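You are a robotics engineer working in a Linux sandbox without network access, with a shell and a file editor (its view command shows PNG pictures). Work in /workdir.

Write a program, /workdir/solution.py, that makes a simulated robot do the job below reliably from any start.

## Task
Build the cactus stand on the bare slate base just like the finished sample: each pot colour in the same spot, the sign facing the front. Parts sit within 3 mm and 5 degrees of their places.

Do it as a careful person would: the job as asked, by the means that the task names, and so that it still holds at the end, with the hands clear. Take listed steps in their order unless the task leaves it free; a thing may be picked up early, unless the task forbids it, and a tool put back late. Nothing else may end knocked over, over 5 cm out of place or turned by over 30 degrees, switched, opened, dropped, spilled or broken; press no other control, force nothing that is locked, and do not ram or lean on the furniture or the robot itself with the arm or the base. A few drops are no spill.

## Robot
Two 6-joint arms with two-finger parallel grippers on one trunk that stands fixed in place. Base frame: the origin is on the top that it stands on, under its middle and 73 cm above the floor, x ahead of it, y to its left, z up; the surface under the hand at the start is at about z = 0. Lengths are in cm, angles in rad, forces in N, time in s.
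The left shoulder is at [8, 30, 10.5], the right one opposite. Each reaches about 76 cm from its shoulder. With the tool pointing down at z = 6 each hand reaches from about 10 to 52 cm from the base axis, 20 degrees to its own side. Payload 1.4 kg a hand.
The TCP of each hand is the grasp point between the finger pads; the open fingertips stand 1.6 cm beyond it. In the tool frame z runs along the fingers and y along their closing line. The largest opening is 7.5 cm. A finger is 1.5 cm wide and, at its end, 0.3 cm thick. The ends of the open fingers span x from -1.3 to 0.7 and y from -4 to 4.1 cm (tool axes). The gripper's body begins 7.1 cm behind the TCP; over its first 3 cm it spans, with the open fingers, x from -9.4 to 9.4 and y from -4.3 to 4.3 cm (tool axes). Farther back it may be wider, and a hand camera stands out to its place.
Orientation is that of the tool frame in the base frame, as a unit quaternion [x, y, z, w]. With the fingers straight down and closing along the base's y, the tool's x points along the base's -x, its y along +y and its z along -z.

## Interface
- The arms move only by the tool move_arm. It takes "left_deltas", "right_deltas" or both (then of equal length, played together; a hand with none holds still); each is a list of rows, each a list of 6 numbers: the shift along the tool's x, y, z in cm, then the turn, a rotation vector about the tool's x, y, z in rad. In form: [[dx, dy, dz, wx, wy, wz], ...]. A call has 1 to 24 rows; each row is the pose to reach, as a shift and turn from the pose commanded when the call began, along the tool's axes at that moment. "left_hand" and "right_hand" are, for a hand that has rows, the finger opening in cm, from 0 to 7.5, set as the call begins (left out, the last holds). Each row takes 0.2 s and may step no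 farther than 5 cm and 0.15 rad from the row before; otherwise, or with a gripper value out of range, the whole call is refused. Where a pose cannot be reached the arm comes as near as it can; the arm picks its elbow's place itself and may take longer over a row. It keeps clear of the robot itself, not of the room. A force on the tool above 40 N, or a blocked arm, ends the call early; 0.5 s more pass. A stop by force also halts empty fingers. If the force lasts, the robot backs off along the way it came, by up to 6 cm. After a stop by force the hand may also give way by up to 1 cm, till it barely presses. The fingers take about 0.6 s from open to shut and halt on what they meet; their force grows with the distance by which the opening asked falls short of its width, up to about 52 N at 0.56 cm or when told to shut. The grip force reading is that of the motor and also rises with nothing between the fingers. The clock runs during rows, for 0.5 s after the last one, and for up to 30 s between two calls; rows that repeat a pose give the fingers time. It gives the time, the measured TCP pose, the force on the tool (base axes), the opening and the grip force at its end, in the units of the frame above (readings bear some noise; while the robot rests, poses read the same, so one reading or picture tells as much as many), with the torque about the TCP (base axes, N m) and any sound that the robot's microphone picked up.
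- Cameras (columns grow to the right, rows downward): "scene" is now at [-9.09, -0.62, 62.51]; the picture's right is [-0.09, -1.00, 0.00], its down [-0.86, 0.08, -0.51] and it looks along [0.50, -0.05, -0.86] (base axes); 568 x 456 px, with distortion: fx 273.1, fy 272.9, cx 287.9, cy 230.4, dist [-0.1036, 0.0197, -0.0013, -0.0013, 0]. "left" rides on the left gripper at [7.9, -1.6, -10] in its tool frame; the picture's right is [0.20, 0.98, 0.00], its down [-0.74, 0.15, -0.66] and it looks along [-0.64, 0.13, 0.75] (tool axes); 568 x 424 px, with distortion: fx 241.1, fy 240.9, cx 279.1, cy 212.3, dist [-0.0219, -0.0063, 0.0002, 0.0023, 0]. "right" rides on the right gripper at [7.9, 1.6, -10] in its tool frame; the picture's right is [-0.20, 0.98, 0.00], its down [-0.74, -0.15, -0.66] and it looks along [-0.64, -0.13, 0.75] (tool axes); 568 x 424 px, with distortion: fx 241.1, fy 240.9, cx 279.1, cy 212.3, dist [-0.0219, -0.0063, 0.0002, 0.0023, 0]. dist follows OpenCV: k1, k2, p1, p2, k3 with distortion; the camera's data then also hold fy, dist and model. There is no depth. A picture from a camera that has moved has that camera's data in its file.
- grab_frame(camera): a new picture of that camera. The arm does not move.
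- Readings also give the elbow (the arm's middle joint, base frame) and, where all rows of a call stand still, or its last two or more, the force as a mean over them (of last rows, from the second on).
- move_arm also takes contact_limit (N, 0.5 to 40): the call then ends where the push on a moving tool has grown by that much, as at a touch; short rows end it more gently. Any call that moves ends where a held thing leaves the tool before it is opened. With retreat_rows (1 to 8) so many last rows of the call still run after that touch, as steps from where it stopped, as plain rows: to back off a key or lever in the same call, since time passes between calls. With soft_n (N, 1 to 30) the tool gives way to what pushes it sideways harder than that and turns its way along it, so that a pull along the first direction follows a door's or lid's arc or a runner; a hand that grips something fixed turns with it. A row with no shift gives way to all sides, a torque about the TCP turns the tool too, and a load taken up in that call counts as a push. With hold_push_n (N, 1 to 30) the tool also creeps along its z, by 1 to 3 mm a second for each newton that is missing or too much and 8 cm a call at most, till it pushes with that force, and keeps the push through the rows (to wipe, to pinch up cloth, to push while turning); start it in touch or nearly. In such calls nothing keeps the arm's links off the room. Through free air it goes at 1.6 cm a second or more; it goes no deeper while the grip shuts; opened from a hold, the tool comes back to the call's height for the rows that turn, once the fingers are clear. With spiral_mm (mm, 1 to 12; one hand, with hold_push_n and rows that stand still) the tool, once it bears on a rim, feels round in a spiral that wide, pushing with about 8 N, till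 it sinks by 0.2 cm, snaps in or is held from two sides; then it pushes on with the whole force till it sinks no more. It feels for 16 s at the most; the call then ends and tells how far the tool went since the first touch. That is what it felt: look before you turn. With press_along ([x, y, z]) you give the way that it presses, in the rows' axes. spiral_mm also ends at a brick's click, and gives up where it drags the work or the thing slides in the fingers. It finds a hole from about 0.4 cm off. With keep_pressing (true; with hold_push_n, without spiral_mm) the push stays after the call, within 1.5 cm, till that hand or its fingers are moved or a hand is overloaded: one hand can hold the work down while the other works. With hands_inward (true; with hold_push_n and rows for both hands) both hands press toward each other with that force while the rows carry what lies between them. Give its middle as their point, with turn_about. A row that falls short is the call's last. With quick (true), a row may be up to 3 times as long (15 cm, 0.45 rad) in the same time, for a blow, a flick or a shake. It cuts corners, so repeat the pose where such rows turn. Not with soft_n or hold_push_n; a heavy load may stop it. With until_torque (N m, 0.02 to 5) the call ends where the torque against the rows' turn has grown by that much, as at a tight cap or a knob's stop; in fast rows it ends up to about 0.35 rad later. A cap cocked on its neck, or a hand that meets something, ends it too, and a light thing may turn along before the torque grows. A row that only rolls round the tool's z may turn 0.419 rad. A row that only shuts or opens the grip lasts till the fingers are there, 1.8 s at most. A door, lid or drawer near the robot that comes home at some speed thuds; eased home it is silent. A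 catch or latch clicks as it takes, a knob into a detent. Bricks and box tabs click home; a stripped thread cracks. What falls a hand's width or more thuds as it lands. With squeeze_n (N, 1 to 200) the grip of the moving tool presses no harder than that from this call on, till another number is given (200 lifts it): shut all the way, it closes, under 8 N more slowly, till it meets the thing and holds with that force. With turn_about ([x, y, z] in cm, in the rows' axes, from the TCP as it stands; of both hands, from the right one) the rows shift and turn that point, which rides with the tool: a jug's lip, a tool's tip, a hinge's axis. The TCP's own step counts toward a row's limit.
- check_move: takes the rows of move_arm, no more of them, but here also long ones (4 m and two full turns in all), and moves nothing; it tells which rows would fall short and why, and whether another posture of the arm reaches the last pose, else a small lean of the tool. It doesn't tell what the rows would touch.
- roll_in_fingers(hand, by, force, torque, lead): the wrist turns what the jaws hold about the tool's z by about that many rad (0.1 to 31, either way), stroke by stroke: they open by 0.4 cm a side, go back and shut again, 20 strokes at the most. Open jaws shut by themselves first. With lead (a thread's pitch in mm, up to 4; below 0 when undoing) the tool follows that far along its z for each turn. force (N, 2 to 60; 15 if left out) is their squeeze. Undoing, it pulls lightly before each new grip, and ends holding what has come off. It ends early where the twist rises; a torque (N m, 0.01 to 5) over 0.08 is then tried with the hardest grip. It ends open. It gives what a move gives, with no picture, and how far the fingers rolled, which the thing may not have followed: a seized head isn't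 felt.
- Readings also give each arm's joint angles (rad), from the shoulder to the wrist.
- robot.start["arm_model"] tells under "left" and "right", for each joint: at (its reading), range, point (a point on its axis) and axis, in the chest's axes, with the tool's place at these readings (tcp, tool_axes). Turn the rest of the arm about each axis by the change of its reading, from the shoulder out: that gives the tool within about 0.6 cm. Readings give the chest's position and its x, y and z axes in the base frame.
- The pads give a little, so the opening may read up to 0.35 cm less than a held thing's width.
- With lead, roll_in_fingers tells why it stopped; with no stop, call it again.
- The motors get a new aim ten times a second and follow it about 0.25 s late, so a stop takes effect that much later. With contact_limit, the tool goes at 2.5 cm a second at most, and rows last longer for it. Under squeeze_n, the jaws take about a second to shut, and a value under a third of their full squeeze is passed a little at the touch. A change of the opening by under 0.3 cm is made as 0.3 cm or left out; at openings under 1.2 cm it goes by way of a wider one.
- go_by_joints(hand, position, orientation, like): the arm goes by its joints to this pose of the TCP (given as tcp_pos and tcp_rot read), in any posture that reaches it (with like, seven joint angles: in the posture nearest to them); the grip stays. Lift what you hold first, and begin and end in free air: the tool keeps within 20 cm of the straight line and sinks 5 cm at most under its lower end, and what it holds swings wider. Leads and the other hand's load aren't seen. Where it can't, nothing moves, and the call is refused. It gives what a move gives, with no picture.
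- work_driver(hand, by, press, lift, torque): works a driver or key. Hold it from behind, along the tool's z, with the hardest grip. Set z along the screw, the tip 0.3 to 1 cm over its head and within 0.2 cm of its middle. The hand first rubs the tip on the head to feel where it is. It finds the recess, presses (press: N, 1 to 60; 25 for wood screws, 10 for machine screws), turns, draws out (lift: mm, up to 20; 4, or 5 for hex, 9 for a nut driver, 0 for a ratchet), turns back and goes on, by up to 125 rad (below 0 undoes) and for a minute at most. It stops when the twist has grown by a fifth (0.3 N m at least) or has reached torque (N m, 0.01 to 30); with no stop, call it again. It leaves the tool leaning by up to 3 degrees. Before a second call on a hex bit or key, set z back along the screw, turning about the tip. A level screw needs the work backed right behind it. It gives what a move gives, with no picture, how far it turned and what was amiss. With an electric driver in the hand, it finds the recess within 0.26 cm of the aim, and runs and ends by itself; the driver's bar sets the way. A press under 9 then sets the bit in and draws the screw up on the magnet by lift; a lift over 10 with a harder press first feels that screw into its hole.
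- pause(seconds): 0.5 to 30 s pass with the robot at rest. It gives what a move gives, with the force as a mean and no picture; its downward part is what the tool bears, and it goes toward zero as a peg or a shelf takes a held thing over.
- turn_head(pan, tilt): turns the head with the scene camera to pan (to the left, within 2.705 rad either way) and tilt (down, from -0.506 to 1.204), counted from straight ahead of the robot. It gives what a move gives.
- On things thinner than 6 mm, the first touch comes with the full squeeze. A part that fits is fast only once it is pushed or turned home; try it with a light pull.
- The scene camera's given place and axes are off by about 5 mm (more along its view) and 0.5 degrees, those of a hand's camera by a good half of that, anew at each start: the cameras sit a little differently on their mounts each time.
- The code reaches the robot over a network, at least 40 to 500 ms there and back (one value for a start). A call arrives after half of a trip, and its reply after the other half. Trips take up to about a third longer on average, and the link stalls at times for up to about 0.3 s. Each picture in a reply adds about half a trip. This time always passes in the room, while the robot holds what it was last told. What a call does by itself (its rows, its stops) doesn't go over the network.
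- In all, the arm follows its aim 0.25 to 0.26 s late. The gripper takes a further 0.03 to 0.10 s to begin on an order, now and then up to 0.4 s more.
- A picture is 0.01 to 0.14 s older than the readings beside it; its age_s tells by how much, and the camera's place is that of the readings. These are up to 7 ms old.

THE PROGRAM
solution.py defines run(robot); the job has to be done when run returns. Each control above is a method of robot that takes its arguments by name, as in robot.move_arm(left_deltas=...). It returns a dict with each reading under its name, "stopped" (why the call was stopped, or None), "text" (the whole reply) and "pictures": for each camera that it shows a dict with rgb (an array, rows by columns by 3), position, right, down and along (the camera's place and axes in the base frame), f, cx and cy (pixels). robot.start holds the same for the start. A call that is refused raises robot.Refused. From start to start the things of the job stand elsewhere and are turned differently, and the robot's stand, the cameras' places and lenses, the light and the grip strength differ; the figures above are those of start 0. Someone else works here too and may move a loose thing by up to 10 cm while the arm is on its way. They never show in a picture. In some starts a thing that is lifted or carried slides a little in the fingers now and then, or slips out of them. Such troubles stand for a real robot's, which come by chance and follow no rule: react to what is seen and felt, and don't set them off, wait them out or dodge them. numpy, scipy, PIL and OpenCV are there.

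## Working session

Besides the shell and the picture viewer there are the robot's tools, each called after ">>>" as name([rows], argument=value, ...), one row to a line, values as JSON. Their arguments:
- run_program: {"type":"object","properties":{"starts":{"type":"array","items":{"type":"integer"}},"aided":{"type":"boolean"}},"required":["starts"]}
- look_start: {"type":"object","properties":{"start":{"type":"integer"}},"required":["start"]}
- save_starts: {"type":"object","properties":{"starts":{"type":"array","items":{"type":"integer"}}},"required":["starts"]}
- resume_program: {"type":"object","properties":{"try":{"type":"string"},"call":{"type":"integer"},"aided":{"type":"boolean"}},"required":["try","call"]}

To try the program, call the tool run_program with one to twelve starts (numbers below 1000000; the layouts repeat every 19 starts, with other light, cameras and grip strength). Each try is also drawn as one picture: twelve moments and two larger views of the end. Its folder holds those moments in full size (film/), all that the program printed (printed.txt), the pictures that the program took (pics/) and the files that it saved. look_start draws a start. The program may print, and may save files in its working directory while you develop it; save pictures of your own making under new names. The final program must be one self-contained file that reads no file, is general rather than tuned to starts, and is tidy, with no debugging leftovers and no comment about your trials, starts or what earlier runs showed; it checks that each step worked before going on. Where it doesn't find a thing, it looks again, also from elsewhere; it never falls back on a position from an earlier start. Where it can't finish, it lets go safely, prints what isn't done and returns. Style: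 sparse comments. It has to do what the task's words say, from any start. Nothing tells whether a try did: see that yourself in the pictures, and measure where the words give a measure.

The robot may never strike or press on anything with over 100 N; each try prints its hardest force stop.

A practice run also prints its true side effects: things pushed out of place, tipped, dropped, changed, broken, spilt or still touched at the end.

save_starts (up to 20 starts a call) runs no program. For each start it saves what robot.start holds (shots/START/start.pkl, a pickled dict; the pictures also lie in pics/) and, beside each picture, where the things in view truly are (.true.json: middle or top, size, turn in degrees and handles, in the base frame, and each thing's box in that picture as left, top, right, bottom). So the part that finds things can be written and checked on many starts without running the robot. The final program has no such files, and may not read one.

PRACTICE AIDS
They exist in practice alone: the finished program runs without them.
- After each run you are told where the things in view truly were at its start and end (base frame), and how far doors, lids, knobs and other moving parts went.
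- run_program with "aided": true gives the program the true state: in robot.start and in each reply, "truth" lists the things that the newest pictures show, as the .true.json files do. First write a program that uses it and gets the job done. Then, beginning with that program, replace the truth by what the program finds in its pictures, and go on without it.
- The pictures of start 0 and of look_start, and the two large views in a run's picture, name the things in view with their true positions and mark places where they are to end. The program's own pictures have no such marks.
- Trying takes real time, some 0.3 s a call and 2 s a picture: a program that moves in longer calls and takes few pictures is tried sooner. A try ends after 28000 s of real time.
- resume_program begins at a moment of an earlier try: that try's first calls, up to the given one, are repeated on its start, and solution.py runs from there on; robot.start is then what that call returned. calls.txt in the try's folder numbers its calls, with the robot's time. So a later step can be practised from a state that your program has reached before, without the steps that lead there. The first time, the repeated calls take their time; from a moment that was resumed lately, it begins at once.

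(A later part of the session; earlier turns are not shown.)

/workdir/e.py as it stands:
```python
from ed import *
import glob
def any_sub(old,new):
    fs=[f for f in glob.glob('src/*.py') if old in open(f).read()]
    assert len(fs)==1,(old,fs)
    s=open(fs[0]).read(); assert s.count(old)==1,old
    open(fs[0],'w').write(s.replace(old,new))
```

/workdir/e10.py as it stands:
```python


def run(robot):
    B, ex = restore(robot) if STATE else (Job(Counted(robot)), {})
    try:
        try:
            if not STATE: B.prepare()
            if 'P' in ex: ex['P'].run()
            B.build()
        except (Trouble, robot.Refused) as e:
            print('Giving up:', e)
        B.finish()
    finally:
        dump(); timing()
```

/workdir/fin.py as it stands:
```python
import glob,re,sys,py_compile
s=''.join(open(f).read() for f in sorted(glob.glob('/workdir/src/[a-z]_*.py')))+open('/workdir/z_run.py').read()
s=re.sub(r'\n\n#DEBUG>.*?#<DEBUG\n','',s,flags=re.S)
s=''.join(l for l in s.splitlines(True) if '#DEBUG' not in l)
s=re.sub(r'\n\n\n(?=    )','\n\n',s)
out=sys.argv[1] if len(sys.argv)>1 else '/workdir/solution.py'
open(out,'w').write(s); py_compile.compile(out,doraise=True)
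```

```bash
cd /workdir && python - <<'E'
from e import *
any_sub("s * rise * way), out[-1])[0])","s * rise * way), out[-1], BENT)[0])")
any_sub("OVERHEAD = 7.0\n","OVERHEAD = 7.0\nBENT = np.array([0.035, 0.035, 0.3, 0.07, 0.035, 0.035])\n")
E
cp -r src src_041 && python fin.py tmp/final.py && python lint.py; python mk.py x_dev.py e10.py; df -h /workdir | tail -1
```

```text
attrs never read []
unused local points {'eye'}
2130 lines
/dev/vda        252G   20G   62G  24% /
```

>>> run_program(starts=[183,184,185,186,187,188,189,190,191,192,193,194])

```text
start 183: the program ran to its end; ended at 1002 s after 768 calls; force stops 0; side effects: none; picture: runs/041_start183/film.png
truly, at the start (base frame, cm): bare slate base middle [30.6, -10.1, 0.8], turned -91.0 degrees; stepped side panel middle [44.8, 9.5, 7.2], turned -90.0 degrees; stepped side panel middle [44.8, 4.5, 7.2], turned -90.0 degrees; plant shelf board middle [13.4, 0.7, 0.4], turned 24.0 degrees; plant shelf board middle [25.9, 11.3, 0.4], turned -75.0 degrees; plant shelf board middle [35.2, 6.8, 0.4], turned -85.0 degrees; red-potted cactus middle [10.8, -12.5, 1.5], turned -93.0 degrees; pink-potted cactus middle [16.9, -19.2, 2.3], turned -62.0 degrees; yellow-potted cactus middle [17.3, -11.0, 1.7], turned -79.0 degrees; blue-potted cactus middle [23.3, -31.5, 1.5], turned -80.0 degrees; black-potted cactus middle [42.0, -18.5, 2.3], turned -29.0 degrees; white-potted cactus middle [47.5, -17.4, 2.0], turned -74.0 degrees; little shop sign middle [41.5, -7.5, 1.7], turned -90.0 degrees; white eaves frame middle [42.3, 25.5, 0.4], turned -90.0 degrees; gold finial middle [41.6, 35.5, 1.3], turned 90.0 degrees; finished sample stand middle [48.3, -30.3, 7.5], turned -77.0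 degrees
truly, at the end (base frame, cm): bare slate base middle [30.7, -10.1, 0.8], turned -91.0 degrees; stepped side panel middle [31.4, -4.3, 7.5], turned -91.0 degrees; stepped side panel middle [31.1, -15.9, 7.5], turned -91.0 degrees; plant shelf board middle [30.5, -10.1, 6.4], turned 89.0 degrees; plant shelf board middle [33.7, -10.1, 8.8], turned -91.0 degrees; plant shelf board middle [27.3, -10.0, 4.0], turned -91.0 degrees; red-potted cactus middle [30.4, -12.4, 7.8], turned -147.0 degrees; pink-potted cactus middle [33.7, -7.7, 11.0], turned -65.0 degrees; yellow-potted cactus middle [27.3, -12.5, 5.6], turned -128.0 degrees; blue-potted cactus middle [27.4, -7.6, 5.4], turned -49.0 degrees; black-potted cactus middle [33.6, -12.5, 11.0], turned -69.0 degrees; white-potted cactus middle [30.5, -7.7, 8.3], turned -103.0 degrees; little shop sign middle [36.0, -10.2, 13.6], turned -91.0 degrees; green cactus kit middle [24.3, -43.0, 0.9], turned -88.0 degrees; orange crate kit middle [32.3, -43.0, 0.9], turned -88.0 degrees; brick plinth middle [29.5, 42.0, 1.0], turned -90.0 degrees
truly, parts that move: brown mailer left lid wing turns from 90 (shut) to 0 (open) degrees: 0 at the start, 0 to 0 on the way, 0 at the end; brown mailer left inner wall turns from 90 (shut) to 0 (open) degrees: 0 at the start, 0 to 0 on the way, 0 at the end
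The stand is built.
wall 2010 cpu 238 {'go_by_joints': (2, 2), 'check_move': (167, 190), 'move_arm': (383, 921), 'turn_head': (3, 3), 'grab_frame': (213, 407)}

start 184: the program ran to its end; ended at 884 s after 715 calls; force stops 0; side effects: none; picture: runs/041_start184/film.png
truly, at the start (base frame, cm): bare slate base middle [30.0, -14.4, 0.8], turned -92.0 degrees; stepped side panel middle [44.8, 4.5, 7.2], turned -90.0 degrees; stepped side panel middle [44.8, -0.5, 7.2], turned -90.0 degrees; plant shelf board middle [59.2, 5.5, 0.4], turned 117.0 degrees; plant shelf board middle [10.4, 1.8, 0.4], turned -102.0 degrees; plant shelf board middle [31.1, 5.9, 0.4], turned -115.0 degrees; red-potted cactus middle [17.0, -26.0, 1.5], turned 115.0 degrees; pink-potted cactus middle [17.3, -20.5, 2.3], turned -64.0 degrees; yellow-potted cactus middle [27.1, -25.0, 1.7], turned -91.0 degrees; blue-potted cactus middle [29.6, -32.5, 1.5], turned 41.0 degrees; black-potted cactus middle [33.6, -25.1, 2.3], turned -70.0 degrees; white-potted cactus middle [31.5, -38.5, 2.0], turned -29.0 degrees; little shop sign middle [41.5, -12.5, 1.7], turned -90.0 degrees; gold finial middle [41.6, 30.5, 1.3], turned 90.0 degrees; seedling trough middle [41.3, 37.3, 1.1], turned -90.0 degrees; little potting table middle [47.3, 37.3, 2.5], turned -90.0 degrees
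truly, at the end (base frame, cm): bare slate base middle [30.1, -14.4, 0.8], turned -92.0 degrees; stepped side panel middle [30.9, -8.6, 7.5], turned -92.0 degrees; stepped side panel middle [30.4, -20.2, 7.5], turned -92.0 degrees; plant shelf board middle [26.7, -14.3, 4.0], turned 87.0 degrees; plant shelf board middle [33.1, -14.5, 8.8], turned -93.0 degrees; plant shelf board middle [29.9, -14.4, 6.4], turned -93.0 degrees; red-potted cactus middle [29.7, -16.8, 7.8], turned 5.0 degrees; pink-potted cactus middle [33.2, -12.1, 11.0], turned -65.0 degrees; yellow-potted cactus middle [26.6, -16.7, 5.6], turned -136.0 degrees; blue-potted cactus middle [26.8, -11.9, 5.4], turned 45.0 degrees; black-potted cactus middle [33.0, -16.9, 11.0], turned -151.0 degrees; white-potted cactus middle [30.0, -12.1, 8.3], turned -12.0 degrees; little shop sign middle [35.5, -14.6, 13.6], turned -93.0 degrees; green cactus kit middle [24.3, -48.0, 0.9], turned -88.0 degrees; orange crate kit middle [32.3, -48.0, 0.9], turned -88.0 degrees; brick plinth middle [29.5, 37.0, 1.0], turned -90.0 degrees
truly, parts that move: brown mailer left inner wall turns from 90 (shut) to 0 (open) degrees: 0 at the start, 0 to 0 on the way, 0 at the end; brown mailer left lid wing turns from 90 (shut) to 0 (open) degrees: 0 at the start, 0 to 0 on the way, 0 at the end; brown mailer left back ear turns from 90 (shut) to 0 (open) degrees: 0 at the start, 0 to 0 on the way, 0 at the end
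The stand is built.
wall 1730 cpu 218 {'go_by_joints': (2, 1), 'check_move': (169, 186), 'move_arm': (341, 758), 'turn_head': (6, 7), 'grab_frame': (197, 326)}

start 185: the program ran to its end; ended at 956 s after 736 calls; force stops 0; side effects: none; picture: runs/041_start185/film.png
truly, at the start (base frame, cm): bare slate base middle [27.3, -10.6, 0.8], turned -101.0 degrees; stepped side panel middle [44.8, 9.5, 7.2], turned -90.0 degrees; stepped side panel middle [44.8, 4.5, 7.2], turned -90.0 degrees; plant shelf board middle [23.7, 7.4, 0.4], turned -93.0 degrees; plant shelf board middle [33.1, 10.6, 0.4], turned -116.0 degrees; plant shelf board middle [11.1, 0.3, 0.4], turned -105.0 degrees; red-potted cactus middle [20.1, -23.0, 1.5], turned 109.0 degrees; pink-potted cactus middle [14.1, -28.3, 2.3], turned -59.0 degrees; yellow-potted cactus middle [27.8, -22.4, 1.7], turned -80.0 degrees; blue-potted cactus middle [38.6, -25.0, 1.5], turned -38.0 degrees; black-potted cactus middle [39.8, -19.6, 2.3], turned -81.0 degrees; white-potted cactus middle [40.3, -30.1, 2.0], turned -158.0 degrees; little shop sign middle [41.5, -7.5, 1.7], turned -90.0 degrees; white eaves frame middle [42.3, 25.5, 0.4], turned -90.0 degrees; gold finial middle [41.6, 35.5, 1.3], turned 90.0 degrees; glazed roof middle [27.3, 26.0, 3.2], turned -90.0 degrees
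truly, at the end (base frame, cm): bare slate base middle [27.3, -10.6, 0.8], turned -101.0 degrees; stepped side panel middle [29.0, -5.0, 7.5], turned -101.0 degrees; stepped side panel middle [26.7, -16.4, 7.5], turned -101.0 degrees; plant shelf board middle [30.3, -11.2, 8.8], turned -101.0 degrees; plant shelf board middle [27.1, -10.5, 6.4], turned 79.0 degrees; plant shelf board middle [24.0, -9.9, 4.0], turned -101.0 degrees; red-potted cactus middle [26.6, -13.0, 7.8], turned 113.0 degrees; pink-potted cactus middle [30.7, -8.8, 11.0], turned -58.0 degrees; yellow-potted cactus middle [23.4, -12.3, 5.6], turned -140.0 degrees; blue-potted cactus middle [24.4, -7.6, 5.4], turned -58.0 degrees; black-potted cactus middle [29.8, -13.6, 11.0], turned -111.0 degrees; white-potted cactus middle [27.6, -8.2, 8.3], turned -169.0 degrees; little shop sign middle [32.6, -11.6, 13.6], turned -101.0 degrees; green cactus kit middle [24.3, -43.0, 0.9], turned -88.0 degrees; orange crate kit middle [32.3, -43.0, 0.9], turned -88.0 degrees; brown mailer left lid wing middle [28.3, -60.5, 0.2], turned to 0.0 degrees (shut 90.0, open 0.0)
truly, parts that move: brown mailer left lid wing turns from 90 (shut) to 0 (open) degrees: 0 at the start, 0 to 0 on the way, 0 at the end; brown mailer left inner wall turns from 90 (shut) to 0 (open) degrees: 0 at the start, 0 to 0 on the way, 0 at the end
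low board: the board 4 isn't where it was
The stand is built.
wall 1954 cpu 295 {'go_by_joints': (2, 1), 'check_move': (186, 210), 'move_arm': (349, 809), 'turn_head': (4, 3), 'grab_frame': (195, 345)}

start 186: the program ran to its end; ended at 793 s after 689 calls; force stops 0; side effects: none; picture: runs/041_start186/film.png
truly, at the start (base frame, cm): bare slate base middle [31.7, -9.1, 0.8], turned -89.0 degrees; stepped side panel middle [44.8, 9.5, 7.2], turned -90.0 degrees; stepped side panel middle [44.8, 4.5, 7.2], turned -90.0 degrees; plant shelf board middle [21.9, 11.8, 0.4], turned 106.0 degrees; plant shelf board middle [12.6, -12.1, 0.4], turned 159.0 degrees; plant shelf board middle [31.5, 7.2, 0.4], turned -85.0 degrees; red-potted cactus middle [19.1, -23.7, 1.5], turned 19.0 degrees; pink-potted cactus middle [12.3, -19.7, 2.3], turned -104.0 degrees; yellow-potted cactus middle [28.4, -20.5, 1.7], turned -92.0 degrees; blue-potted cactus middle [27.3, -28.2, 1.5], turned -44.0 degrees; black-potted cactus middle [34.0, -20.6, 2.3], turned -73.0 degrees; white-potted cactus middle [41.1, -22.2, 2.0], turned -162.0 degrees; little shop sign middle [41.5, -7.5, 1.7], turned -90.0 degrees; white eaves frame middle [42.3, 25.5, 0.4], turned -90.0 degrees; gold finial middle [41.6, 35.5, 1.3], turned 90.0 degrees; finished sample stand middle [49.8, -35.4, 7.5], turned -97.0 degrees
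truly, at the end (base frame, cm): bare slate base middle [31.7, -9.1, 0.8], turned -89.0 degrees; stepped side panel middle [32.2, -3.3, 7.5], turned -89.0 degrees; stepped side panel middle [32.3, -14.9, 7.5], turned -89.0 degrees; plant shelf board middle [31.5, -9.1, 6.4], turned 90.0 degrees; plant shelf board middle [34.7, -9.1, 8.8], turned 90.0 degrees; plant shelf board middle [28.3, -9.2, 4.0], turned -90.0 degrees; red-potted cactus middle [31.5, -11.5, 7.8], turned 62.0 degrees; pink-potted cactus middle [34.6, -6.7, 11.0], turned -163.0 degrees; yellow-potted cactus middle [28.2, -11.6, 5.6], turned -116.0 degrees; blue-potted cactus middle [28.2, -6.8, 5.4], turned -31.0 degrees; black-potted cactus middle [34.7, -11.5, 11.0], turned -72.0 degrees; white-potted cactus middle [31.5, -6.8, 8.3], turned -175.0 degrees; little shop sign middle [37.0, -9.1, 13.6], turned -90.0 degrees; green cactus kit middle [24.3, -43.0, 0.9], turned -88.0 degrees; orange crate kit middle [32.3, -43.0, 0.9], turned -88.0 degrees; brick plinth middle [29.5, 42.0, 1.0], turned -90.0 degrees
truly, parts that move: brown mailer left lid wing turns from 90 (shut) to 0 (open) degrees: 0 at the start, 0 to 0 on the way, 0 at the end
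The stand is built.
wall 1560 cpu 184 {'go_by_joints': (2, 1), 'check_move': (162, 154), 'move_arm': (333, 728), 'turn_head': (3, 2), 'grab_frame': (189, 314)}

start 187: the program ran to its end; ended at 951 s after 727 calls; force stops 0; side effects: none; picture: runs/041_start187/film.png
truly, at the start (base frame, cm): bare slate base middle [29.0, -16.0, 0.8], turned -99.0 degrees; stepped side panel middle [44.8, 4.5, 7.2], turned -90.0 degrees; stepped side panel middle [44.8, -0.5, 7.2], turned -90.0 degrees; plant shelf board middle [12.5, 2.6, 0.4], turned -66.0 degrees; plant shelf board middle [23.2, 4.3, 0.4], turned -98.0 degrees; plant shelf board middle [36.1, 4.4, 0.4], turned -90.0 degrees; red-potted cactus middle [13.4, -16.8, 1.5], turned -145.0 degrees; yellow-potted cactus middle [17.3, -23.2, 1.7], turned -51.0 degrees; blue-potted cactus middle [27.5, -33.9, 1.5], turned -74.0 degrees; black-potted cactus middle [33.3, -29.1, 2.3], turned -49.0 degrees; white-potted cactus middle [33.4, -33.6, 2.0], turned 132.0 degrees; little shop sign middle [41.5, -12.5, 1.7], turned -90.0 degrees; gold finial middle [41.6, 30.5, 1.3], turned 90.0 degrees; seedling trough middle [41.3, 37.3, 1.1], turned -90.0 degrees; little potting table middle [47.3, 37.3, 2.5], turned -90.0 degrees; white eaves frame middle [42.3, 20.5, 0.4], turned -90.0 degrees
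truly, at the end (base frame, cm): bare slate base middle [29.0, -16.0, 0.8], turned -99.0 degrees; stepped side panel middle [30.5, -10.3, 7.5], turned -99.0 degrees; stepped side panel middle [28.7, -21.8, 7.5], turned -99.0 degrees; plant shelf board middle [32.0, -16.5, 8.8], turned -99.0 degrees; plant shelf board middle [28.8, -16.0, 6.4], turned -99.0 degrees; plant shelf board middle [25.7, -15.5, 4.0], turned -99.0 degrees; red-potted cactus middle [28.4, -18.3, 7.8], turned -172.0 degrees; pink-potted cactus middle [32.4, -14.1, 11.0], turned -48.0 degrees; yellow-potted cactus middle [25.4, -17.9, 5.6], turned -173.0 degrees; blue-potted cactus middle [26.0, -13.1, 5.4], turned -52.0 degrees; black-potted cactus middle [31.7, -18.9, 11.0], turned -59.0 degrees; white-potted cactus middle [29.2, -13.6, 8.3], turned 135.0 degrees; little shop sign middle [34.3, -16.8, 13.6], turned -99.0 degrees; green cactus kit middle [24.3, -48.0, 0.9], turned -88.0 degrees; orange crate kit middle [32.3, -48.0, 0.9], turned -88.0 degrees; brick plinth middle [29.5, 37.0, 1.0], turned -90.0 degrees
truly, parts that move: brown mailer left back ear turns from 90 (shut) to 0 (open) degrees: 0 at the start, 0 to 0 on the way, 0 at the end; brown mailer left lid wing turns from 90 (shut) to 0 (open) degrees: 0 at the start, 0 to 0 on the way, 0 at the end; brown mailer left inner wall turns from 90 (shut) to 0 (open) degrees: 0 at the start, 0 to 0 on the way, 0 at the end
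The stand is built.
wall 1773 cpu 187 {'go_by_joints': (2, 2), 'check_move': (167, 188), 'move_arm': (353, 820), 'turn_head': (3, 3), 'grab_frame': (202, 382)}

start 188: the program ran to its end; ended at 2291 s after 1314 calls; force stops 0; side effects: none; picture: runs/041_start188/film.png
truly, at the start (base frame, cm): bare slate base middle [27.8, -20.9, 0.8], turned -94.0 degrees; stepped side panel middle [44.8, -0.5, 7.2], turned -90.0 degrees; stepped side panel middle [44.8, -5.5, 7.2], turned -90.0 degrees; plant shelf board middle [9.9, 0.0, 0.4], turned 109.0 degrees; plant shelf board middle [26.8, 0.5, 0.4], turned -114.0 degrees; plant shelf board middle [34.4, -1.9, 0.4], turned -87.0 degrees; red-potted cactus middle [15.7, -25.6, 1.5], turned -109.0 degrees; yellow-potted cactus middle [26.9, -33.9, 1.7], turned -88.0 degrees; blue-potted cactus middle [33.2, -38.6, 1.5], turned 2.0 degrees; black-potted cactus middle [33.7, -32.9, 2.3], turned -49.0 degrees; white-potted cactus middle [30.3, -43.3, 2.0], turned -33.0 degrees; little shop sign middle [41.5, -17.5, 1.7], turned -90.0 degrees; seedling trough middle [41.3, 32.3, 1.1], turned -90.0 degrees; little potting table middle [47.3, 32.3, 2.5], turned -90.0 degrees; gold finial middle [41.6, 25.5, 1.3], turned 90.0 degrees; finished sample stand middle [46.8, -34.1, 7.5], turned -82.0 degrees
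truly, at the end (base frame, cm): bare slate base middle [27.8, -20.9, 0.8], turned -94.0 degrees; stepped side panel middle [28.8, -15.1, 7.5], turned -94.0 degrees; stepped side panel middle [28.0, -26.7, 7.5], turned -94.0 degrees; plant shelf board middle [24.4, -20.7, 4.0], turned 86.0 degrees; plant shelf board middle [30.9, -21.1, 8.8], turned -94.0 degrees; plant shelf board middle [27.6, -20.9, 6.4], turned -94.0 degrees; red-potted cactus middle [14.3, -22.7, 1.1], turned -174.0 degrees; pink-potted cactus middle [31.1, -18.7, 11.0], turned 123.0 degrees; yellow-potted cactus middle [26.9, -33.9, 1.7], turned -88.0 degrees; blue-potted cactus middle [33.2, -38.6, 1.5], turned 2.0 degrees; black-potted cactus middle [30.7, -23.5, 11.0], turned -55.0 degrees; white-potted cactus middle [27.8, -18.5, 8.3], turned -6.0 degrees; little shop sign middle [41.5, -17.5, 1.7], turned -90.0 degrees; green cactus kit middle [24.3, -53.0, 0.9], turned -88.0 degrees; orange crate kit middle [32.3, -53.0, 0.9], turned -88.0 degrees; teal-tubbed agave middle [41.3, 40.5, 2.3], turned -90.0 degrees
truly, parts that move: brown mailer left inner wall turns from 90 (shut) to 0 (open) degrees: 0 at the start, 0 to 0 on the way, 0 at the end; brown mailer left back ear turns from 90 (shut) to 0 (open) degrees: 0 at the start, 0 to 0 on the way, 0 at the end
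middle right pot: the pot 11 doesn't go in
middle right pot: the pot 11 isn't where it was
middle right pot: not all pots can be found
middle right pot: the pot 27 isn't where it was
middle right pot: not all pots can be found
middle right pot: not all pots can be found
middle right pot: the pots can't be found
middle right pot: the pots can't be found
Giving up: the middle right pot couldn't be put in its place
Not done: middle right pot, low left pot, low right pot, sign.
wall 3709 cpu 716 {'go_by_joints': (2, 2), 'check_move': (333, 505), 'move_arm': (573, 1453), 'turn_head': (69, 120), 'grab_frame': (337, 579)}

start 189: the program ran to its end; ended at 1045 s after 728 calls; force stops 0; side effects: none; picture: runs/041_start189/film.png
truly, at the start (base frame, cm): bare slate base middle [30.3, -8.9, 0.8], turned -88.0 degrees; stepped side panel middle [44.8, 9.5, 7.2], turned -90.0 degrees; stepped side panel middle [44.8, 4.5, 7.2], turned -90.0 degrees; plant shelf board middle [20.3, 12.1, 0.4], turned 40.0 degrees; plant shelf board middle [12.5, -2.0, 0.4], turned -123.0 degrees; plant shelf board middle [32.5, 8.1, 0.4], turned -98.0 degrees; red-potted cactus middle [22.9, -27.6, 1.5], turned -56.0 degrees; pink-potted cactus middle [13.8, -19.9, 2.3], turned -94.0 degrees; yellow-potted cactus middle [23.3, -23.0, 1.7], turned -146.0 degrees; blue-potted cactus middle [22.8, -31.9, 1.5], turned -94.0 degrees; black-potted cactus middle [20.4, -16.9, 2.3], turned 47.0 degrees; white-potted cactus middle [33.5, -29.7, 2.0], turned -49.0 degrees; little shop sign middle [41.5, -7.5, 1.7], turned -90.0 degrees; white eaves frame middle [42.3, 25.5, 0.4], turned -90.0 degrees; finished sample stand middle [46.1, -25.6, 7.5], turned -83.0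 degrees; gold finial middle [41.6, 35.5, 1.3], turned 90.0 degrees
truly, at the end (base frame, cm): bare slate base middle [30.3, -8.9, 0.8], turned -88.0 degrees; stepped side panel middle [30.7, -3.1, 7.5], turned -88.0 degrees; stepped side panel middle [31.1, -14.7, 7.5], turned -88.0 degrees; plant shelf board middle [30.1, -8.9, 6.4], turned 92.0 degrees; plant shelf board middle [33.3, -8.8, 8.8], turned -88.0 degrees; plant shelf board middle [26.9, -9.0, 4.0], turned -88.0 degrees; red-potted cactus middle [30.1, -11.2, 7.8], turned -120.0 degrees; pink-potted cactus middle [33.2, -6.4, 11.0], turned 122.0 degrees; yellow-potted cactus middle [27.0, -11.4, 5.6], turned -140.0 degrees; blue-potted cactus middle [26.8, -6.6, 5.4], turned -49.0 degrees; black-potted cactus middle [33.3, -11.2, 11.0], turned 23.0 degrees; white-potted cactus middle [30.0, -6.5, 8.3], turned -54.0 degrees; little shop sign middle [35.7, -8.7, 13.6], turned -88.0 degrees; green cactus kit middle [24.3, -43.0, 0.9], turned -88.0 degrees; brick plinth middle [29.5, 42.0, 1.0], turned -90.0 degrees; orange crate kit middle [32.3, -43.0, 0.9], turned -88.0 degrees
truly, parts that move: brown mailer left lid wing turns from 90 (shut) to 0 (open) degrees: 0 at the start, 0 to 0 on the way, 0 at the end
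top left pot: the right arm stopped: it fell short
The stand is built.
wall 1927 cpu 207 {'go_by_joints': (3, 3), 'check_move': (167, 210), 'move_arm': (348, 858), 'turn_head': (4, 4), 'grab_frame': (206, 417)}

start 190: the program ran to its end; ended at 1007 s after 702 calls; force stops 0; side effects: none; picture: runs/041_start190/film.png
truly, at the start (base frame, cm): bare slate base middle [25.5, -10.6, 0.8], turned -88.0 degrees; stepped side panel middle [44.8, 9.5, 7.2], turned -90.0 degrees; stepped side panel middle [44.8, 4.5, 7.2], turned -90.0 degrees; plant shelf board middle [8.3, -7.2, 0.4], turned 98.0 degrees; plant shelf board middle [26.4, 5.5, 0.4], turned -59.0 degrees; plant shelf board middle [34.9, 7.5, 0.4], turned -84.0 degrees; red-potted cactus middle [19.4, -23.7, 1.5], turned -116.0 degrees; pink-potted cactus middle [15.0, -17.7, 2.3], turned -87.0 degrees; yellow-potted cactus middle [28.0, -26.0, 1.7], turned -133.0 degrees; blue-potted cactus middle [30.2, -30.9, 1.5], turned -61.0 degrees; black-potted cactus middle [37.3, -18.5, 2.3], turned -165.0 degrees; white-potted cactus middle [35.6, -27.3, 2.0], turned -75.0 degrees; little shop sign middle [41.5, -7.5, 1.7], turned -90.0 degrees; white eaves frame middle [42.3, 25.5, 0.4], turned -90.0 degrees; gold finial middle [41.6, 35.5, 1.3], turned 90.0 degrees; glazed roof middle [27.3, 26.0, 3.2], turned -90.0 degrees
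truly, at the end (base frame, cm): bare slate base middle [25.5, -10.6, 0.8], turned -88.0 degrees; stepped side panel middle [25.8, -4.8, 7.5], turned -88.0 degrees; stepped side panel middle [26.3, -16.4, 7.5], turned -88.0 degrees; plant shelf board middle [22.1, -10.8, 4.0], turned 92.0 degrees; plant shelf board middle [28.5, -10.5, 8.8], turned -88.0 degrees; plant shelf board middle [25.3, -10.6, 6.4], turned -88.0 degrees; red-potted cactus middle [25.3, -13.1, 7.8], turned -76.0 degrees; pink-potted cactus middle [28.3, -8.1, 11.0], turned -105.0 degrees; yellow-potted cactus middle [22.2, -13.2, 5.6], turned -130.0 degrees; blue-potted cactus middle [21.9, -8.4, 5.4], turned -54.0 degrees; black-potted cactus middle [28.5, -12.9, 11.0], turned 157.0 degrees; white-potted cactus middle [25.1, -8.3, 8.3], turned -77.0 degrees; little shop sign middle [30.8, -10.4, 13.6], turned -88.0 degrees; green cactus kit middle [24.3, -43.0, 0.9], turned -88.0 degrees; brick plinth middle [29.5, 42.0, 1.0], turned -90.0 degrees; orange crate kit middle [32.3, -43.0, 0.9], turned -88.0 degrees
truly, parts that move: brown mailer left lid wing turns from 90 (shut) to 0 (open) degrees: 0 at the start, 0 to 0 on the way, 0 at the end
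The stand is built.
wall 1810 cpu 205 {'go_by_joints': (2, 2), 'check_move': (175, 213), 'move_arm': (325, 794), 'turn_head': (3, 3), 'grab_frame': (197, 381)}

start 191: the program ran to its end; ended at 990 s after 836 calls; force stops 0; side effects: none; picture: runs/041_start191/film.png
truly, at the start (base frame, cm): bare slate base middle [27.7, -10.4, 0.8], turned -101.0 degrees; stepped side panel middle [44.8, 9.5, 7.2], turned -90.0 degrees; stepped side panel middle [44.8, 4.5, 7.2], turned -90.0 degrees; plant shelf board middle [12.4, 6.2, 0.4], turned 10.0 degrees; plant shelf board middle [24.4, 11.6, 0.4], turned -76.0 degrees; plant shelf board middle [31.7, 10.4, 0.4], turned -97.0 degrees; red-potted cactus middle [20.8, -22.6, 1.5], turned 57.0 degrees; pink-potted cactus middle [16.3, -24.0, 2.3], turned -92.0 degrees; yellow-potted cactus middle [32.7, -24.0, 1.7], turned -102.0 degrees; blue-potted cactus middle [20.7, -31.4, 1.5], turned -52.0 degrees; black-potted cactus middle [41.2, -21.0, 2.3], turned -38.0 degrees; white-potted cactus middle [40.2, -31.6, 2.0], turned 68.0 degrees; little shop sign middle [41.5, -7.5, 1.7], turned -90.0 degrees; white eaves frame middle [42.3, 25.5, 0.4], turned -90.0 degrees; gold finial middle [41.6, 35.5, 1.3], turned 90.0 degrees; glazed roof middle [27.3, 26.0, 3.2], turned -90.0 degrees
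truly, at the end (base frame, cm): bare slate base middle [27.7, -10.4, 0.8], turned -101.0 degrees; stepped side panel middle [29.4, -4.8, 7.5], turned -101.0 degrees; stepped side panel middle [27.2, -16.2, 7.5], turned -101.0 degrees; plant shelf board middle [30.7, -11.0, 8.8], turned -101.0 degrees; plant shelf board middle [27.6, -10.4, 6.4], turned -101.0 degrees; plant shelf board middle [24.5, -9.8, 4.0], turned -101.0 degrees; red-potted cactus middle [27.1, -12.8, 7.8], turned 59.0 degrees; pink-potted cactus middle [31.2, -8.6, 11.0], turned -32.0 degrees; yellow-potted cactus middle [24.0, -12.2, 5.6], turned -126.0 degrees; blue-potted cactus middle [24.9, -7.4, 5.4], turned -118.0 degrees; black-potted cactus middle [30.3, -13.3, 11.0], turned -64.0 degrees; white-potted cactus middle [28.0, -8.0, 8.3], turned 61.0 degrees; little shop sign middle [33.0, -11.4, 13.6], turned -101.0 degrees; green cactus kit middle [24.3, -43.0, 0.9], turned -88.0 degrees; orange crate kit middle [32.3, -43.0, 0.9], turned -88.0 degrees; brick plinth middle [29.5, 42.0, 1.0], turned -90.0 degrees
truly, parts that move: brown mailer left lid wing turns from 90 (shut) to 0 (open) degrees: 0 at the start, 0 to 0 on the way, 0 at the end; brown mailer left inner wall turns from 90 (shut) to 0 (open) degrees: 0 at the start, 0 to 0 on the way, 0 at the end
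top board: the board 3 isn't where it was
not seen in its place: sign
The stand is built.
wall 1940 cpu 250 {'go_by_joints': (2, 1), 'check_move': (193, 191), 'move_arm': (407, 878), 'turn_head': (4, 3), 'grab_frame': (230, 380)}

start 192: the program ran to its end; ended at 1950 s after 1163 calls; force stops 0; side effects: none; picture: runs/041_start192/film.png
truly, at the start (base frame, cm): bare slate base middle [31.4, -9.5, 0.8], turned -96.0 degrees; stepped side panel middle [44.8, 9.5, 7.2], turned -90.0 degrees; stepped side panel middle [44.8, 4.5, 7.2], turned -90.0 degrees; plant shelf board middle [13.7, -12.2, 0.4], turned 118.0 degrees; plant shelf board middle [19.2, 8.7, 0.4], turned 24.0 degrees; plant shelf board middle [35.2, 8.5, 0.4], turned 81.0 degrees; red-potted cactus middle [23.0, -21.3, 1.5], turned 26.0 degrees; pink-potted cactus middle [15.7, -27.6, 2.3], turned -71.0 degrees; yellow-potted cactus middle [26.9, -25.3, 1.7], turned -81.0 degrees; blue-potted cactus middle [27.0, -30.3, 1.5], turned -64.0 degrees; black-potted cactus middle [39.5, -23.8, 2.3], turned 99.0 degrees; white-potted cactus middle [45.7, -24.3, 2.0], turned 165.0 degrees; little shop sign middle [41.5, -7.5, 1.7], turned -90.0 degrees; white eaves frame middle [42.3, 25.5, 0.4], turned -90.0 degrees; gold finial middle [41.6, 35.5, 1.3], turned 90.0 degrees; glazed roof middle [27.3, 26.0, 3.2], turned -90.0 degrees
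truly, at the end (base frame, cm): bare slate base middle [31.4, -9.5, 0.8], turned -96.0 degrees; stepped side panel middle [32.7, -3.8, 7.5], turned -96.0 degrees; stepped side panel middle [31.4, -15.3, 7.5], turned -96.0 degrees; plant shelf board middle [34.5, -9.8, 8.8], turned 84.0 degrees; plant shelf board middle [31.3, -9.4, 6.4], turned 84.0 degrees; plant shelf board middle [28.1, -9.1, 4.0], turned 84.0 degrees; red-potted cactus middle [23.0, -21.3, 1.5], turned 26.0 degrees; pink-potted cactus middle [34.8, -7.4, 11.0], turned 43.0 degrees; yellow-potted cactus middle [26.9, -25.3, 1.7], turned -81.0 degrees; blue-potted cactus middle [27.0, -30.3, 1.5], turned -64.0 degrees; black-potted cactus middle [34.2, -12.1, 11.0], turned 83.0 degrees; white-potted cactus middle [30.7, -7.2, 7.9], turned 113.0 degrees; little shop sign middle [41.5, -7.5, 1.7], turned -90.0 degrees; brick plinth middle [29.5, 42.0, 1.0], turned -90.0 degrees; green cactus kit middle [24.3, -43.0, 0.9], turned -88.0 degrees; orange crate kit middle [32.3, -43.0, 0.9], turned -88.0 degrees
truly, parts that move: brown mailer left lid wing turns from 90 (shut) to 0 (open) degrees: 0 at the start, 0 to 0 on the way, 0 at the end; brown mailer left inner wall turns from 90 (shut) to 0 (open) degrees: 0 at the start, 0 to 0 on the way, 0 at the end
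top board: the board 4 isn't where it was
middle left pot: not seen in its place: pot 10
middle left pot: the pot 10 isn't where it was
middle left pot: not all pots can be found
middle left pot: the pots can't be found
middle left pot: the pots can't be found
middle left pot: the pots can't be found
middle left pot: the pots can't be found
middle left pot: the pots can't be found
Giving up: the middle left pot couldn't be put in its place
Not done: middle left pot, middle right pot, low left pot, low right pot, sign.
wall 3143 cpu 568 {'go_by_joints': (2, 1), 'check_move': (314, 402), 'move_arm': (489, 1252), 'turn_head': (56, 99), 'grab_frame': (302, 529)}

start 193: the program ran to its end; ended at 1128 s after 710 calls; force stops 0; side effects: none; picture: runs/041_start193/film.png
truly, at the start (base frame, cm): bare slate base middle [29.0, -9.6, 0.8], turned -100.0 degrees; stepped side panel middle [44.8, 9.5, 7.2], turned -90.0 degrees; stepped side panel middle [44.8, 4.5, 7.2], turned -90.0 degrees; plant shelf board middle [8.9, 9.6, 0.4], turned -85.0 degrees; plant shelf board middle [14.0, -14.9, 0.4], turned 121.0 degrees; plant shelf board middle [29.5, 4.9, 0.4], turned 25.0 degrees; red-potted cactus middle [24.4, -22.3, 1.5], turned -85.0 degrees; pink-potted cactus middle [15.7, -25.9, 2.3], turned -175.0 degrees; yellow-potted cactus middle [32.5, -21.3, 1.7], turned -99.0 degrees; blue-potted cactus middle [25.7, -32.1, 1.5], turned -42.0 degrees; black-potted cactus middle [37.5, -23.9, 2.3], turned -40.0 degrees; white-potted cactus middle [23.4, -27.8, 2.0], turned -159.0 degrees; little shop sign middle [41.5, -7.5, 1.7], turned -90.0 degrees; white eaves frame middle [42.3, 25.5, 0.4], turned -90.0 degrees; gold finial middle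 [41.6, 35.5, 1.3], turned 90.0 degrees; glazed roof middle [27.3, 26.0, 3.2], turned -90.0 degrees
truly, at the end (base frame, cm): bare slate base middle [29.1, -9.6, 0.8], turned -100.0 degrees; stepped side panel middle [30.7, -4.0, 7.5], turned -100.0 degrees; stepped side panel middle [28.6, -15.4, 7.5], turned -100.0 degrees; plant shelf board middle [32.0, -10.1, 8.8], turned -100.0 degrees; plant shelf board middle [25.7, -9.0, 4.0], turned 80.0 degrees; plant shelf board middle [28.9, -9.5, 6.4], turned 80.0 degrees; red-potted cactus middle [28.4, -11.9, 7.8], turned -97.0 degrees; pink-potted cactus middle [32.5, -7.7, 11.0], turned 177.0 degrees; yellow-potted cactus middle [25.3, -11.4, 5.6], turned -167.0 degrees; blue-potted cactus middle [26.1, -6.6, 5.4], turned -18.0 degrees; black-potted cactus middle [31.5, -12.5, 11.0], turned -63.0 degrees; white-potted cactus middle [29.2, -7.2, 8.3], turned -145.0 degrees; little shop sign middle [34.4, -10.6, 13.6], turned -100.0 degrees; brick plinth middle [29.5, 42.0, 1.0], turned -90.0 degrees; green cactus kit middle [24.3, -43.0, 0.9], turned -88.0 degrees; orange crate kit middle [32.3, -43.0, 0.9], turned -88.0 degrees
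truly, parts that move: brown mailer left lid wing turns from 90 (shut) to 0 (open) degrees: 0 at the start, 0 to 0 on the way, 0 at the end
The stand is built.
wall 1944 cpu 197 {'go_by_joints': (2, 3), 'check_move': (161, 231), 'move_arm': (342, 887), 'turn_head': (3, 4), 'grab_frame': (202, 423)}

start 194: the program ran to its end; ended at 1058 s after 742 calls; force stops 0; side effects: none; picture: runs/041_start194/film.png
truly, at the start (base frame, cm): bare slate base middle [28.7, -5.8, 0.8], turned -101.0 degrees; stepped side panel middle [44.8, 14.5, 7.2], turned -90.0 degrees; stepped side panel middle [44.8, 9.5, 7.2], turned -90.0 degrees; plant shelf board middle [15.7, -2.6, 0.4], turned 83.0 degrees; plant shelf board middle [28.4, 16.8, 0.4], turned -101.0 degrees; plant shelf board middle [35.5, 12.1, 0.4], turned -94.0 degrees; red-potted cactus middle [33.7, -19.3, 1.5], turned -86.0 degrees; pink-potted cactus middle [18.4, -21.1, 2.3], turned 81.0 degrees; yellow-potted cactus middle [17.8, -15.5, 1.7], turned -66.0 degrees; blue-potted cactus middle [27.4, -26.9, 1.5], turned -85.0 degrees; black-potted cactus middle [39.4, -13.9, 2.3], turned -38.0 degrees; white-potted cactus middle [46.8, -15.1, 2.0], turned -51.0 degrees; little shop sign middle [41.5, -2.5, 1.7], turned -90.0 degrees; white eaves frame middle [42.3, 30.5, 0.4], turned -90.0 degrees; finished sample stand middle [47.4, -30.9, 7.5], turned -95.0 degrees; gold finial middle [41.6, 40.5, 1.3], turned 90.0 degrees
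truly, at the end (base frame, cm): bare slate base middle [28.7, -5.8, 0.8], turned -101.0 degrees; stepped side panel middle [30.4, -0.2, 7.5], turned -101.0 degrees; stepped side panel middle [28.2, -11.6, 7.5], turned -101.0 degrees; plant shelf board middle [31.8, -6.3, 8.8], turned 79.0 degrees; plant shelf board middle [25.4, -5.2, 4.0], turned -101.0 degrees; plant shelf board middle [28.6, -5.8, 6.4], turned -101.0 degrees; red-potted cactus middle [28.1, -8.2, 7.8], turned -116.0 degrees; pink-potted cactus middle [32.2, -4.0, 11.0], turned 70.0 degrees; yellow-potted cactus middle [24.9, -7.6, 5.6], turned -99.0 degrees; blue-potted cactus middle [25.9, -2.9, 5.4], turned -88.0 degrees; black-potted cactus middle [31.4, -8.7, 11.0], turned -104.0 degrees; white-potted cactus middle [29.0, -3.4, 8.3], turned -65.0 degrees; little shop sign middle [34.0, -6.8, 13.6], turned -101.0 degrees; brick plinth middle [29.5, 47.0, 1.0], turned -90.0 degrees; brown mailer left lid wing middle [28.3, -55.5, 0.2], turned to 0.0 degrees (shut 90.0, open 0.0); brown mailer left back ear middle [19.5, -54.5, 0.2], turned to 0.0 degrees (shut 90.0, open 0.0)
truly, parts that move: brown mailer left lid wing turns from 90 (shut) to 0 (open) degrees: 0 at the start, 0 to 0 on the way, 0 at the end; brown mailer left back ear turns from 90 (shut) to 0 (open) degrees: 0 at the start, 0 to 0 on the way, 0 at the end; brown mailer left inner wall turns from 90 (shut) to 0 (open) degrees: 0 at the start, 0 to 0 on the way, 0 at the end; brown mailer left wall top turns from 90 (shut) to 0 (open) degrees: 0 at the start, 0 to 0 on the way, 0 at the end
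middle left pot: the pot 6 isn't where it was
The stand is built.
wall 1861 cpu 200 {'go_by_joints': (2, 2), 'check_move': (170, 202), 'move_arm': (357, 849), 'turn_head': (9, 15), 'grab_frame': (204, 388)}
```

```bash
cd /workdir; grep -n -E "plan \('pot'|TROUBLE|relay" runs/041_start188/log.txt | cut -c1-150 | head -30; echo; n=$(grep -n "plan ('pot', 1, 1)" runs/041_start192/log.txt | head -1 | cut -d: -f1); sed -n "$n,+48p" runs/041_start192/log.txt | cut -c1-170
```

```text
201:195 relay pot 12 r cost=9.04 opening=3. z=[-0.28,0.,-0.96] to=[18.,-33.]
213:207 plan ('pot', 2, 1) pot 12 r cost=2.42 lean=24. turn=0.
218:212 plan ('pot', 2, 1) pot 12 r cost=3.07 lean=8. turn=-15.
248:242 plan ('pot', 2, -1) pot 7 r cost=0.15 lean=24. turn=0.
278:272 plan ('pot', 1, 1) pot 10 r cost=0.02 lean=24. turn=0.
314:308 plan ('pot', 1, -1) pot 11 l cost=3.86 lean=47. turn=-15.
471:465 TROUBLE the pot 11 doesn't go in 
476:470 plan ('pot', 1, -1) pot 11 l cost=6.87 lean=47. turn=-15.
478:472 TROUBLE the pot 11 isn't where it was 
507:501 TROUBLE not all pots can be found 
517:511 plan ('pot', 1, -1) pot 27 r cost=1.8 lean=24. turn=0.
519:513 TROUBLE the pot 27 isn't where it was 
563:557 TROUBLE not all pots can be found 
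607:601 TROUBLE not all pots can be found 
633:627 TROUBLE the pots can't be found 
654:648 TROUBLE the pots can't be found 

277 plan ('pot', 1, 1) pot 10 r cost=0.12 lean=24. turn=0.
278 part pot 10 r score=0.88 d=[-0.16,0.44,0.14,0.,-0.,-0.] n=123.
279 part pot 10 r score=0.87 d=[0.03,-0.26,-0.06,0.,0.,-0.] n=123.
280 settle r k=0. e=[0.05,0.1,-0.04,0.17,-0.04,-0.02]
281 part pot 10 r score=0.81 d=[0.09,0.06,-0.06,-0.,-0.,0.] n=120.
282 settle r k=2. e=[0.07,-0.04,-0.01,-0.37,-0.19,-0.69]
283 grip r w=1.91 e=[0.08,-0.05,-0.01,-0.37,-0.19,-0.69] f=[-0.5,0.6,0.3]
284 load r score=0.75 loose=5. d=[0.08,0.02,0.09,0.01,-0.8,0.] n=71. w=1.91
285 load r score=0.82 loose=5. d=[0.02,0.06,0.01,0.33,-0.56,0.] n=71. w=1.91
286 stand r score=0.88 d=[-0.13,-0.34,-0.04,-0.3,0.46,-0.65] sd=[0.05,0.05,0.02] lean=[0.06,0.06]
287 aside l score=0.76 all=[0.76] s2=0.78 d=[0.46,-0.01,-0.27,0.02,-0.03,-0.] sd=[0.05,0.05,0.03] n=75.
288 snapshot 502 hover 
289 load r score=0.82 loose=5. d=[-0.07,0.01,-0.05,-0.01,1.03,-0.] n=68. w=1.91
290 stand r score=0.89 d=[-0.16,0.28,0.01,0.14,0.11,0.38] sd=[0.04,0.04,0.02] lean=[0.18,0.26]
291 aside l score=0. all=[0.] s2=0.8 d=[0.,0.,-0.,0.02,0.,-0.] sd=[0.11,0.06,0.07] n=9.
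292 settle r k=0. e=[-0.14,0.43,0.17,0.83,-1.1,0.5]
293 settle r k=3. e=[-0.04,-0.03,-0.08,-0.45,-1.24,-0.63]
294 load r score=0.81 loose=5. d=[-0.03,0.01,-0.01,0.01,0.71,0.] n=68. w=1.91
295 stand r score=0.89 d=[0.09,0.03,-0.01,0.,-0.13,-0.02] sd=[0.04,0.04,0.02] lean=[0.24,0.23]
296 aside l score=0.69 all=[0.69] s2=0.79 d=[-0.27,0.,0.15,0.05,-0.,0.] sd=[0.07,0.06,0.04] n=42.
297 settle r k=0. e=[0.35,-0.01,-0.23,-0.52,-2.08,-0.66]
298 settle r k=3. e=[0.05,-0.04,0.05,-0.06,-1.7,-0.61]
299 load r score=0.82 loose=5. d=[0.04,0.04,0.03,0.26,-0.52,0.] n=67. w=1.91
300 stand r score=0.89 d=[-0.03,0.02,-0.02,0.02,0.1,0.12] sd=[0.04,0.04,0.02] lean=[0.33,0.43]
301 aside l score=0.79 all=[0.79] s2=0.8 d=[-0.03,0.,0.02,0.04,-0.02,0.] sd=[0.08,0.06,0.04] n=33.
302 settle r k=0. e=[0.03,-0.06,-0.02,-0.29,-1.06,-0.48]
303 aligned r e=[-0.01,0.08,0.77,0.64,0.8,0.48] f=[-0.5,-0.4,0.7]
304 tap r e=[0.07,0.,0.67,0.29,0.67,0.39] f=[-4.2,-3.4,3.1]
305 tap r e=[0.06,-0.01,0.65,0.25,0.7,0.39] f=[-3.2,-1.9,5.8]
306 load r score=0.87 loose=5. d=[0.01,0.05,-0.01,0.25,-0.41,0.] n=69. w=1.91
307 stand r score=0.9 d=[0.02,-0.01,0.02,-0.02,0.02,-0.01] sd=[0.04,0.04,0.02] lean=[0.33,0.41]
308 aside l score=0.76 all=[0.76] s2=0.79 d=[0.02,0.01,-0.03,-0.04,0.03,-0.] sd=[0.07,0.06,0.04] n=37.
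309 settle r k=0. e=[0.02,-0.09,-0.11,-0.1,0.72,0.11]
310 settle r k=1. e=[0.04,0.,0.04,0.36,0.57,-0.37]
311 load r score=0.85 loose=5. d=[0.02,0.05,0.01,0.26,-0.25,-0.] n=68. w=1.91
312 stand r score=0.9 d=[-0.,-0.,-0.,0.06,0.01,-0.12] sd=[0.04,0.04,0.02] lean=[0.38,0.4]
313 aside l score=0.73 all=[0.73] s2=0.81 d=[0.02,0.,-0.02,-0.02,0.01,-0.] sd=[0.08,0.06,0.04] n=28.
314 settle r k=0. e=[0.01,0.,0.05,0.38,0.81,-0.49]
315 aligned r e=[0.01,0.02,0.7,-0.04,-1.08,0.5] f=[-0.7,-1.8,2.3]
316 tap r e=[-0.01,0.01,0.59,-0.22,-0.96,0.59] f=[-1.9,-3.3,4.2]
317 tap r e=[-0.32,-0.1,0.3,-0.71,-0.06,0.75] f=[-2.5,-2.7,5.1]
318 load r score=0.46 loose=5. d=[-0.37,0.,-0.32,0.01,4.39,0.] n=66. w=1.91
319 stand r score=0.9 d=[0.05,-0.04,0.,-0.16,-0.05,0.04] sd=[0.04,0.04,0.02] lean=[0.35,0.36]
320 aside l score=0.13 all=[0.13] s2=0.8 d=[0.,0.,-0.,-0.,0.,-0.] sd=[0.11,0.06,0.07] n=23.
321 settle r k=0. e=[0.37,-0.02,0.13,-0.58,-4.31,0.11]
322 settle r k=8. e=[0.08,-0.04,0.05,-0.82,-3.53,1.12]
323 load r score=0.42 loose=5. d=[0.01,-0.,0.02,0.04,-0.09,0.] n=70. w=1.91
324 stand r score=0.87 d=[-0.03,0.03,-0.01,0.1,0.1,0.06] sd=[0.04,0.04,0.02] lean=[0.76,0.77]
325 aside l score=0.03 all=[0.03] s2=0.81 d=[0.01,-0.,-0.,-0.,0.,-0.] sd=[0.32,0.06,0.18] n=15.
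```

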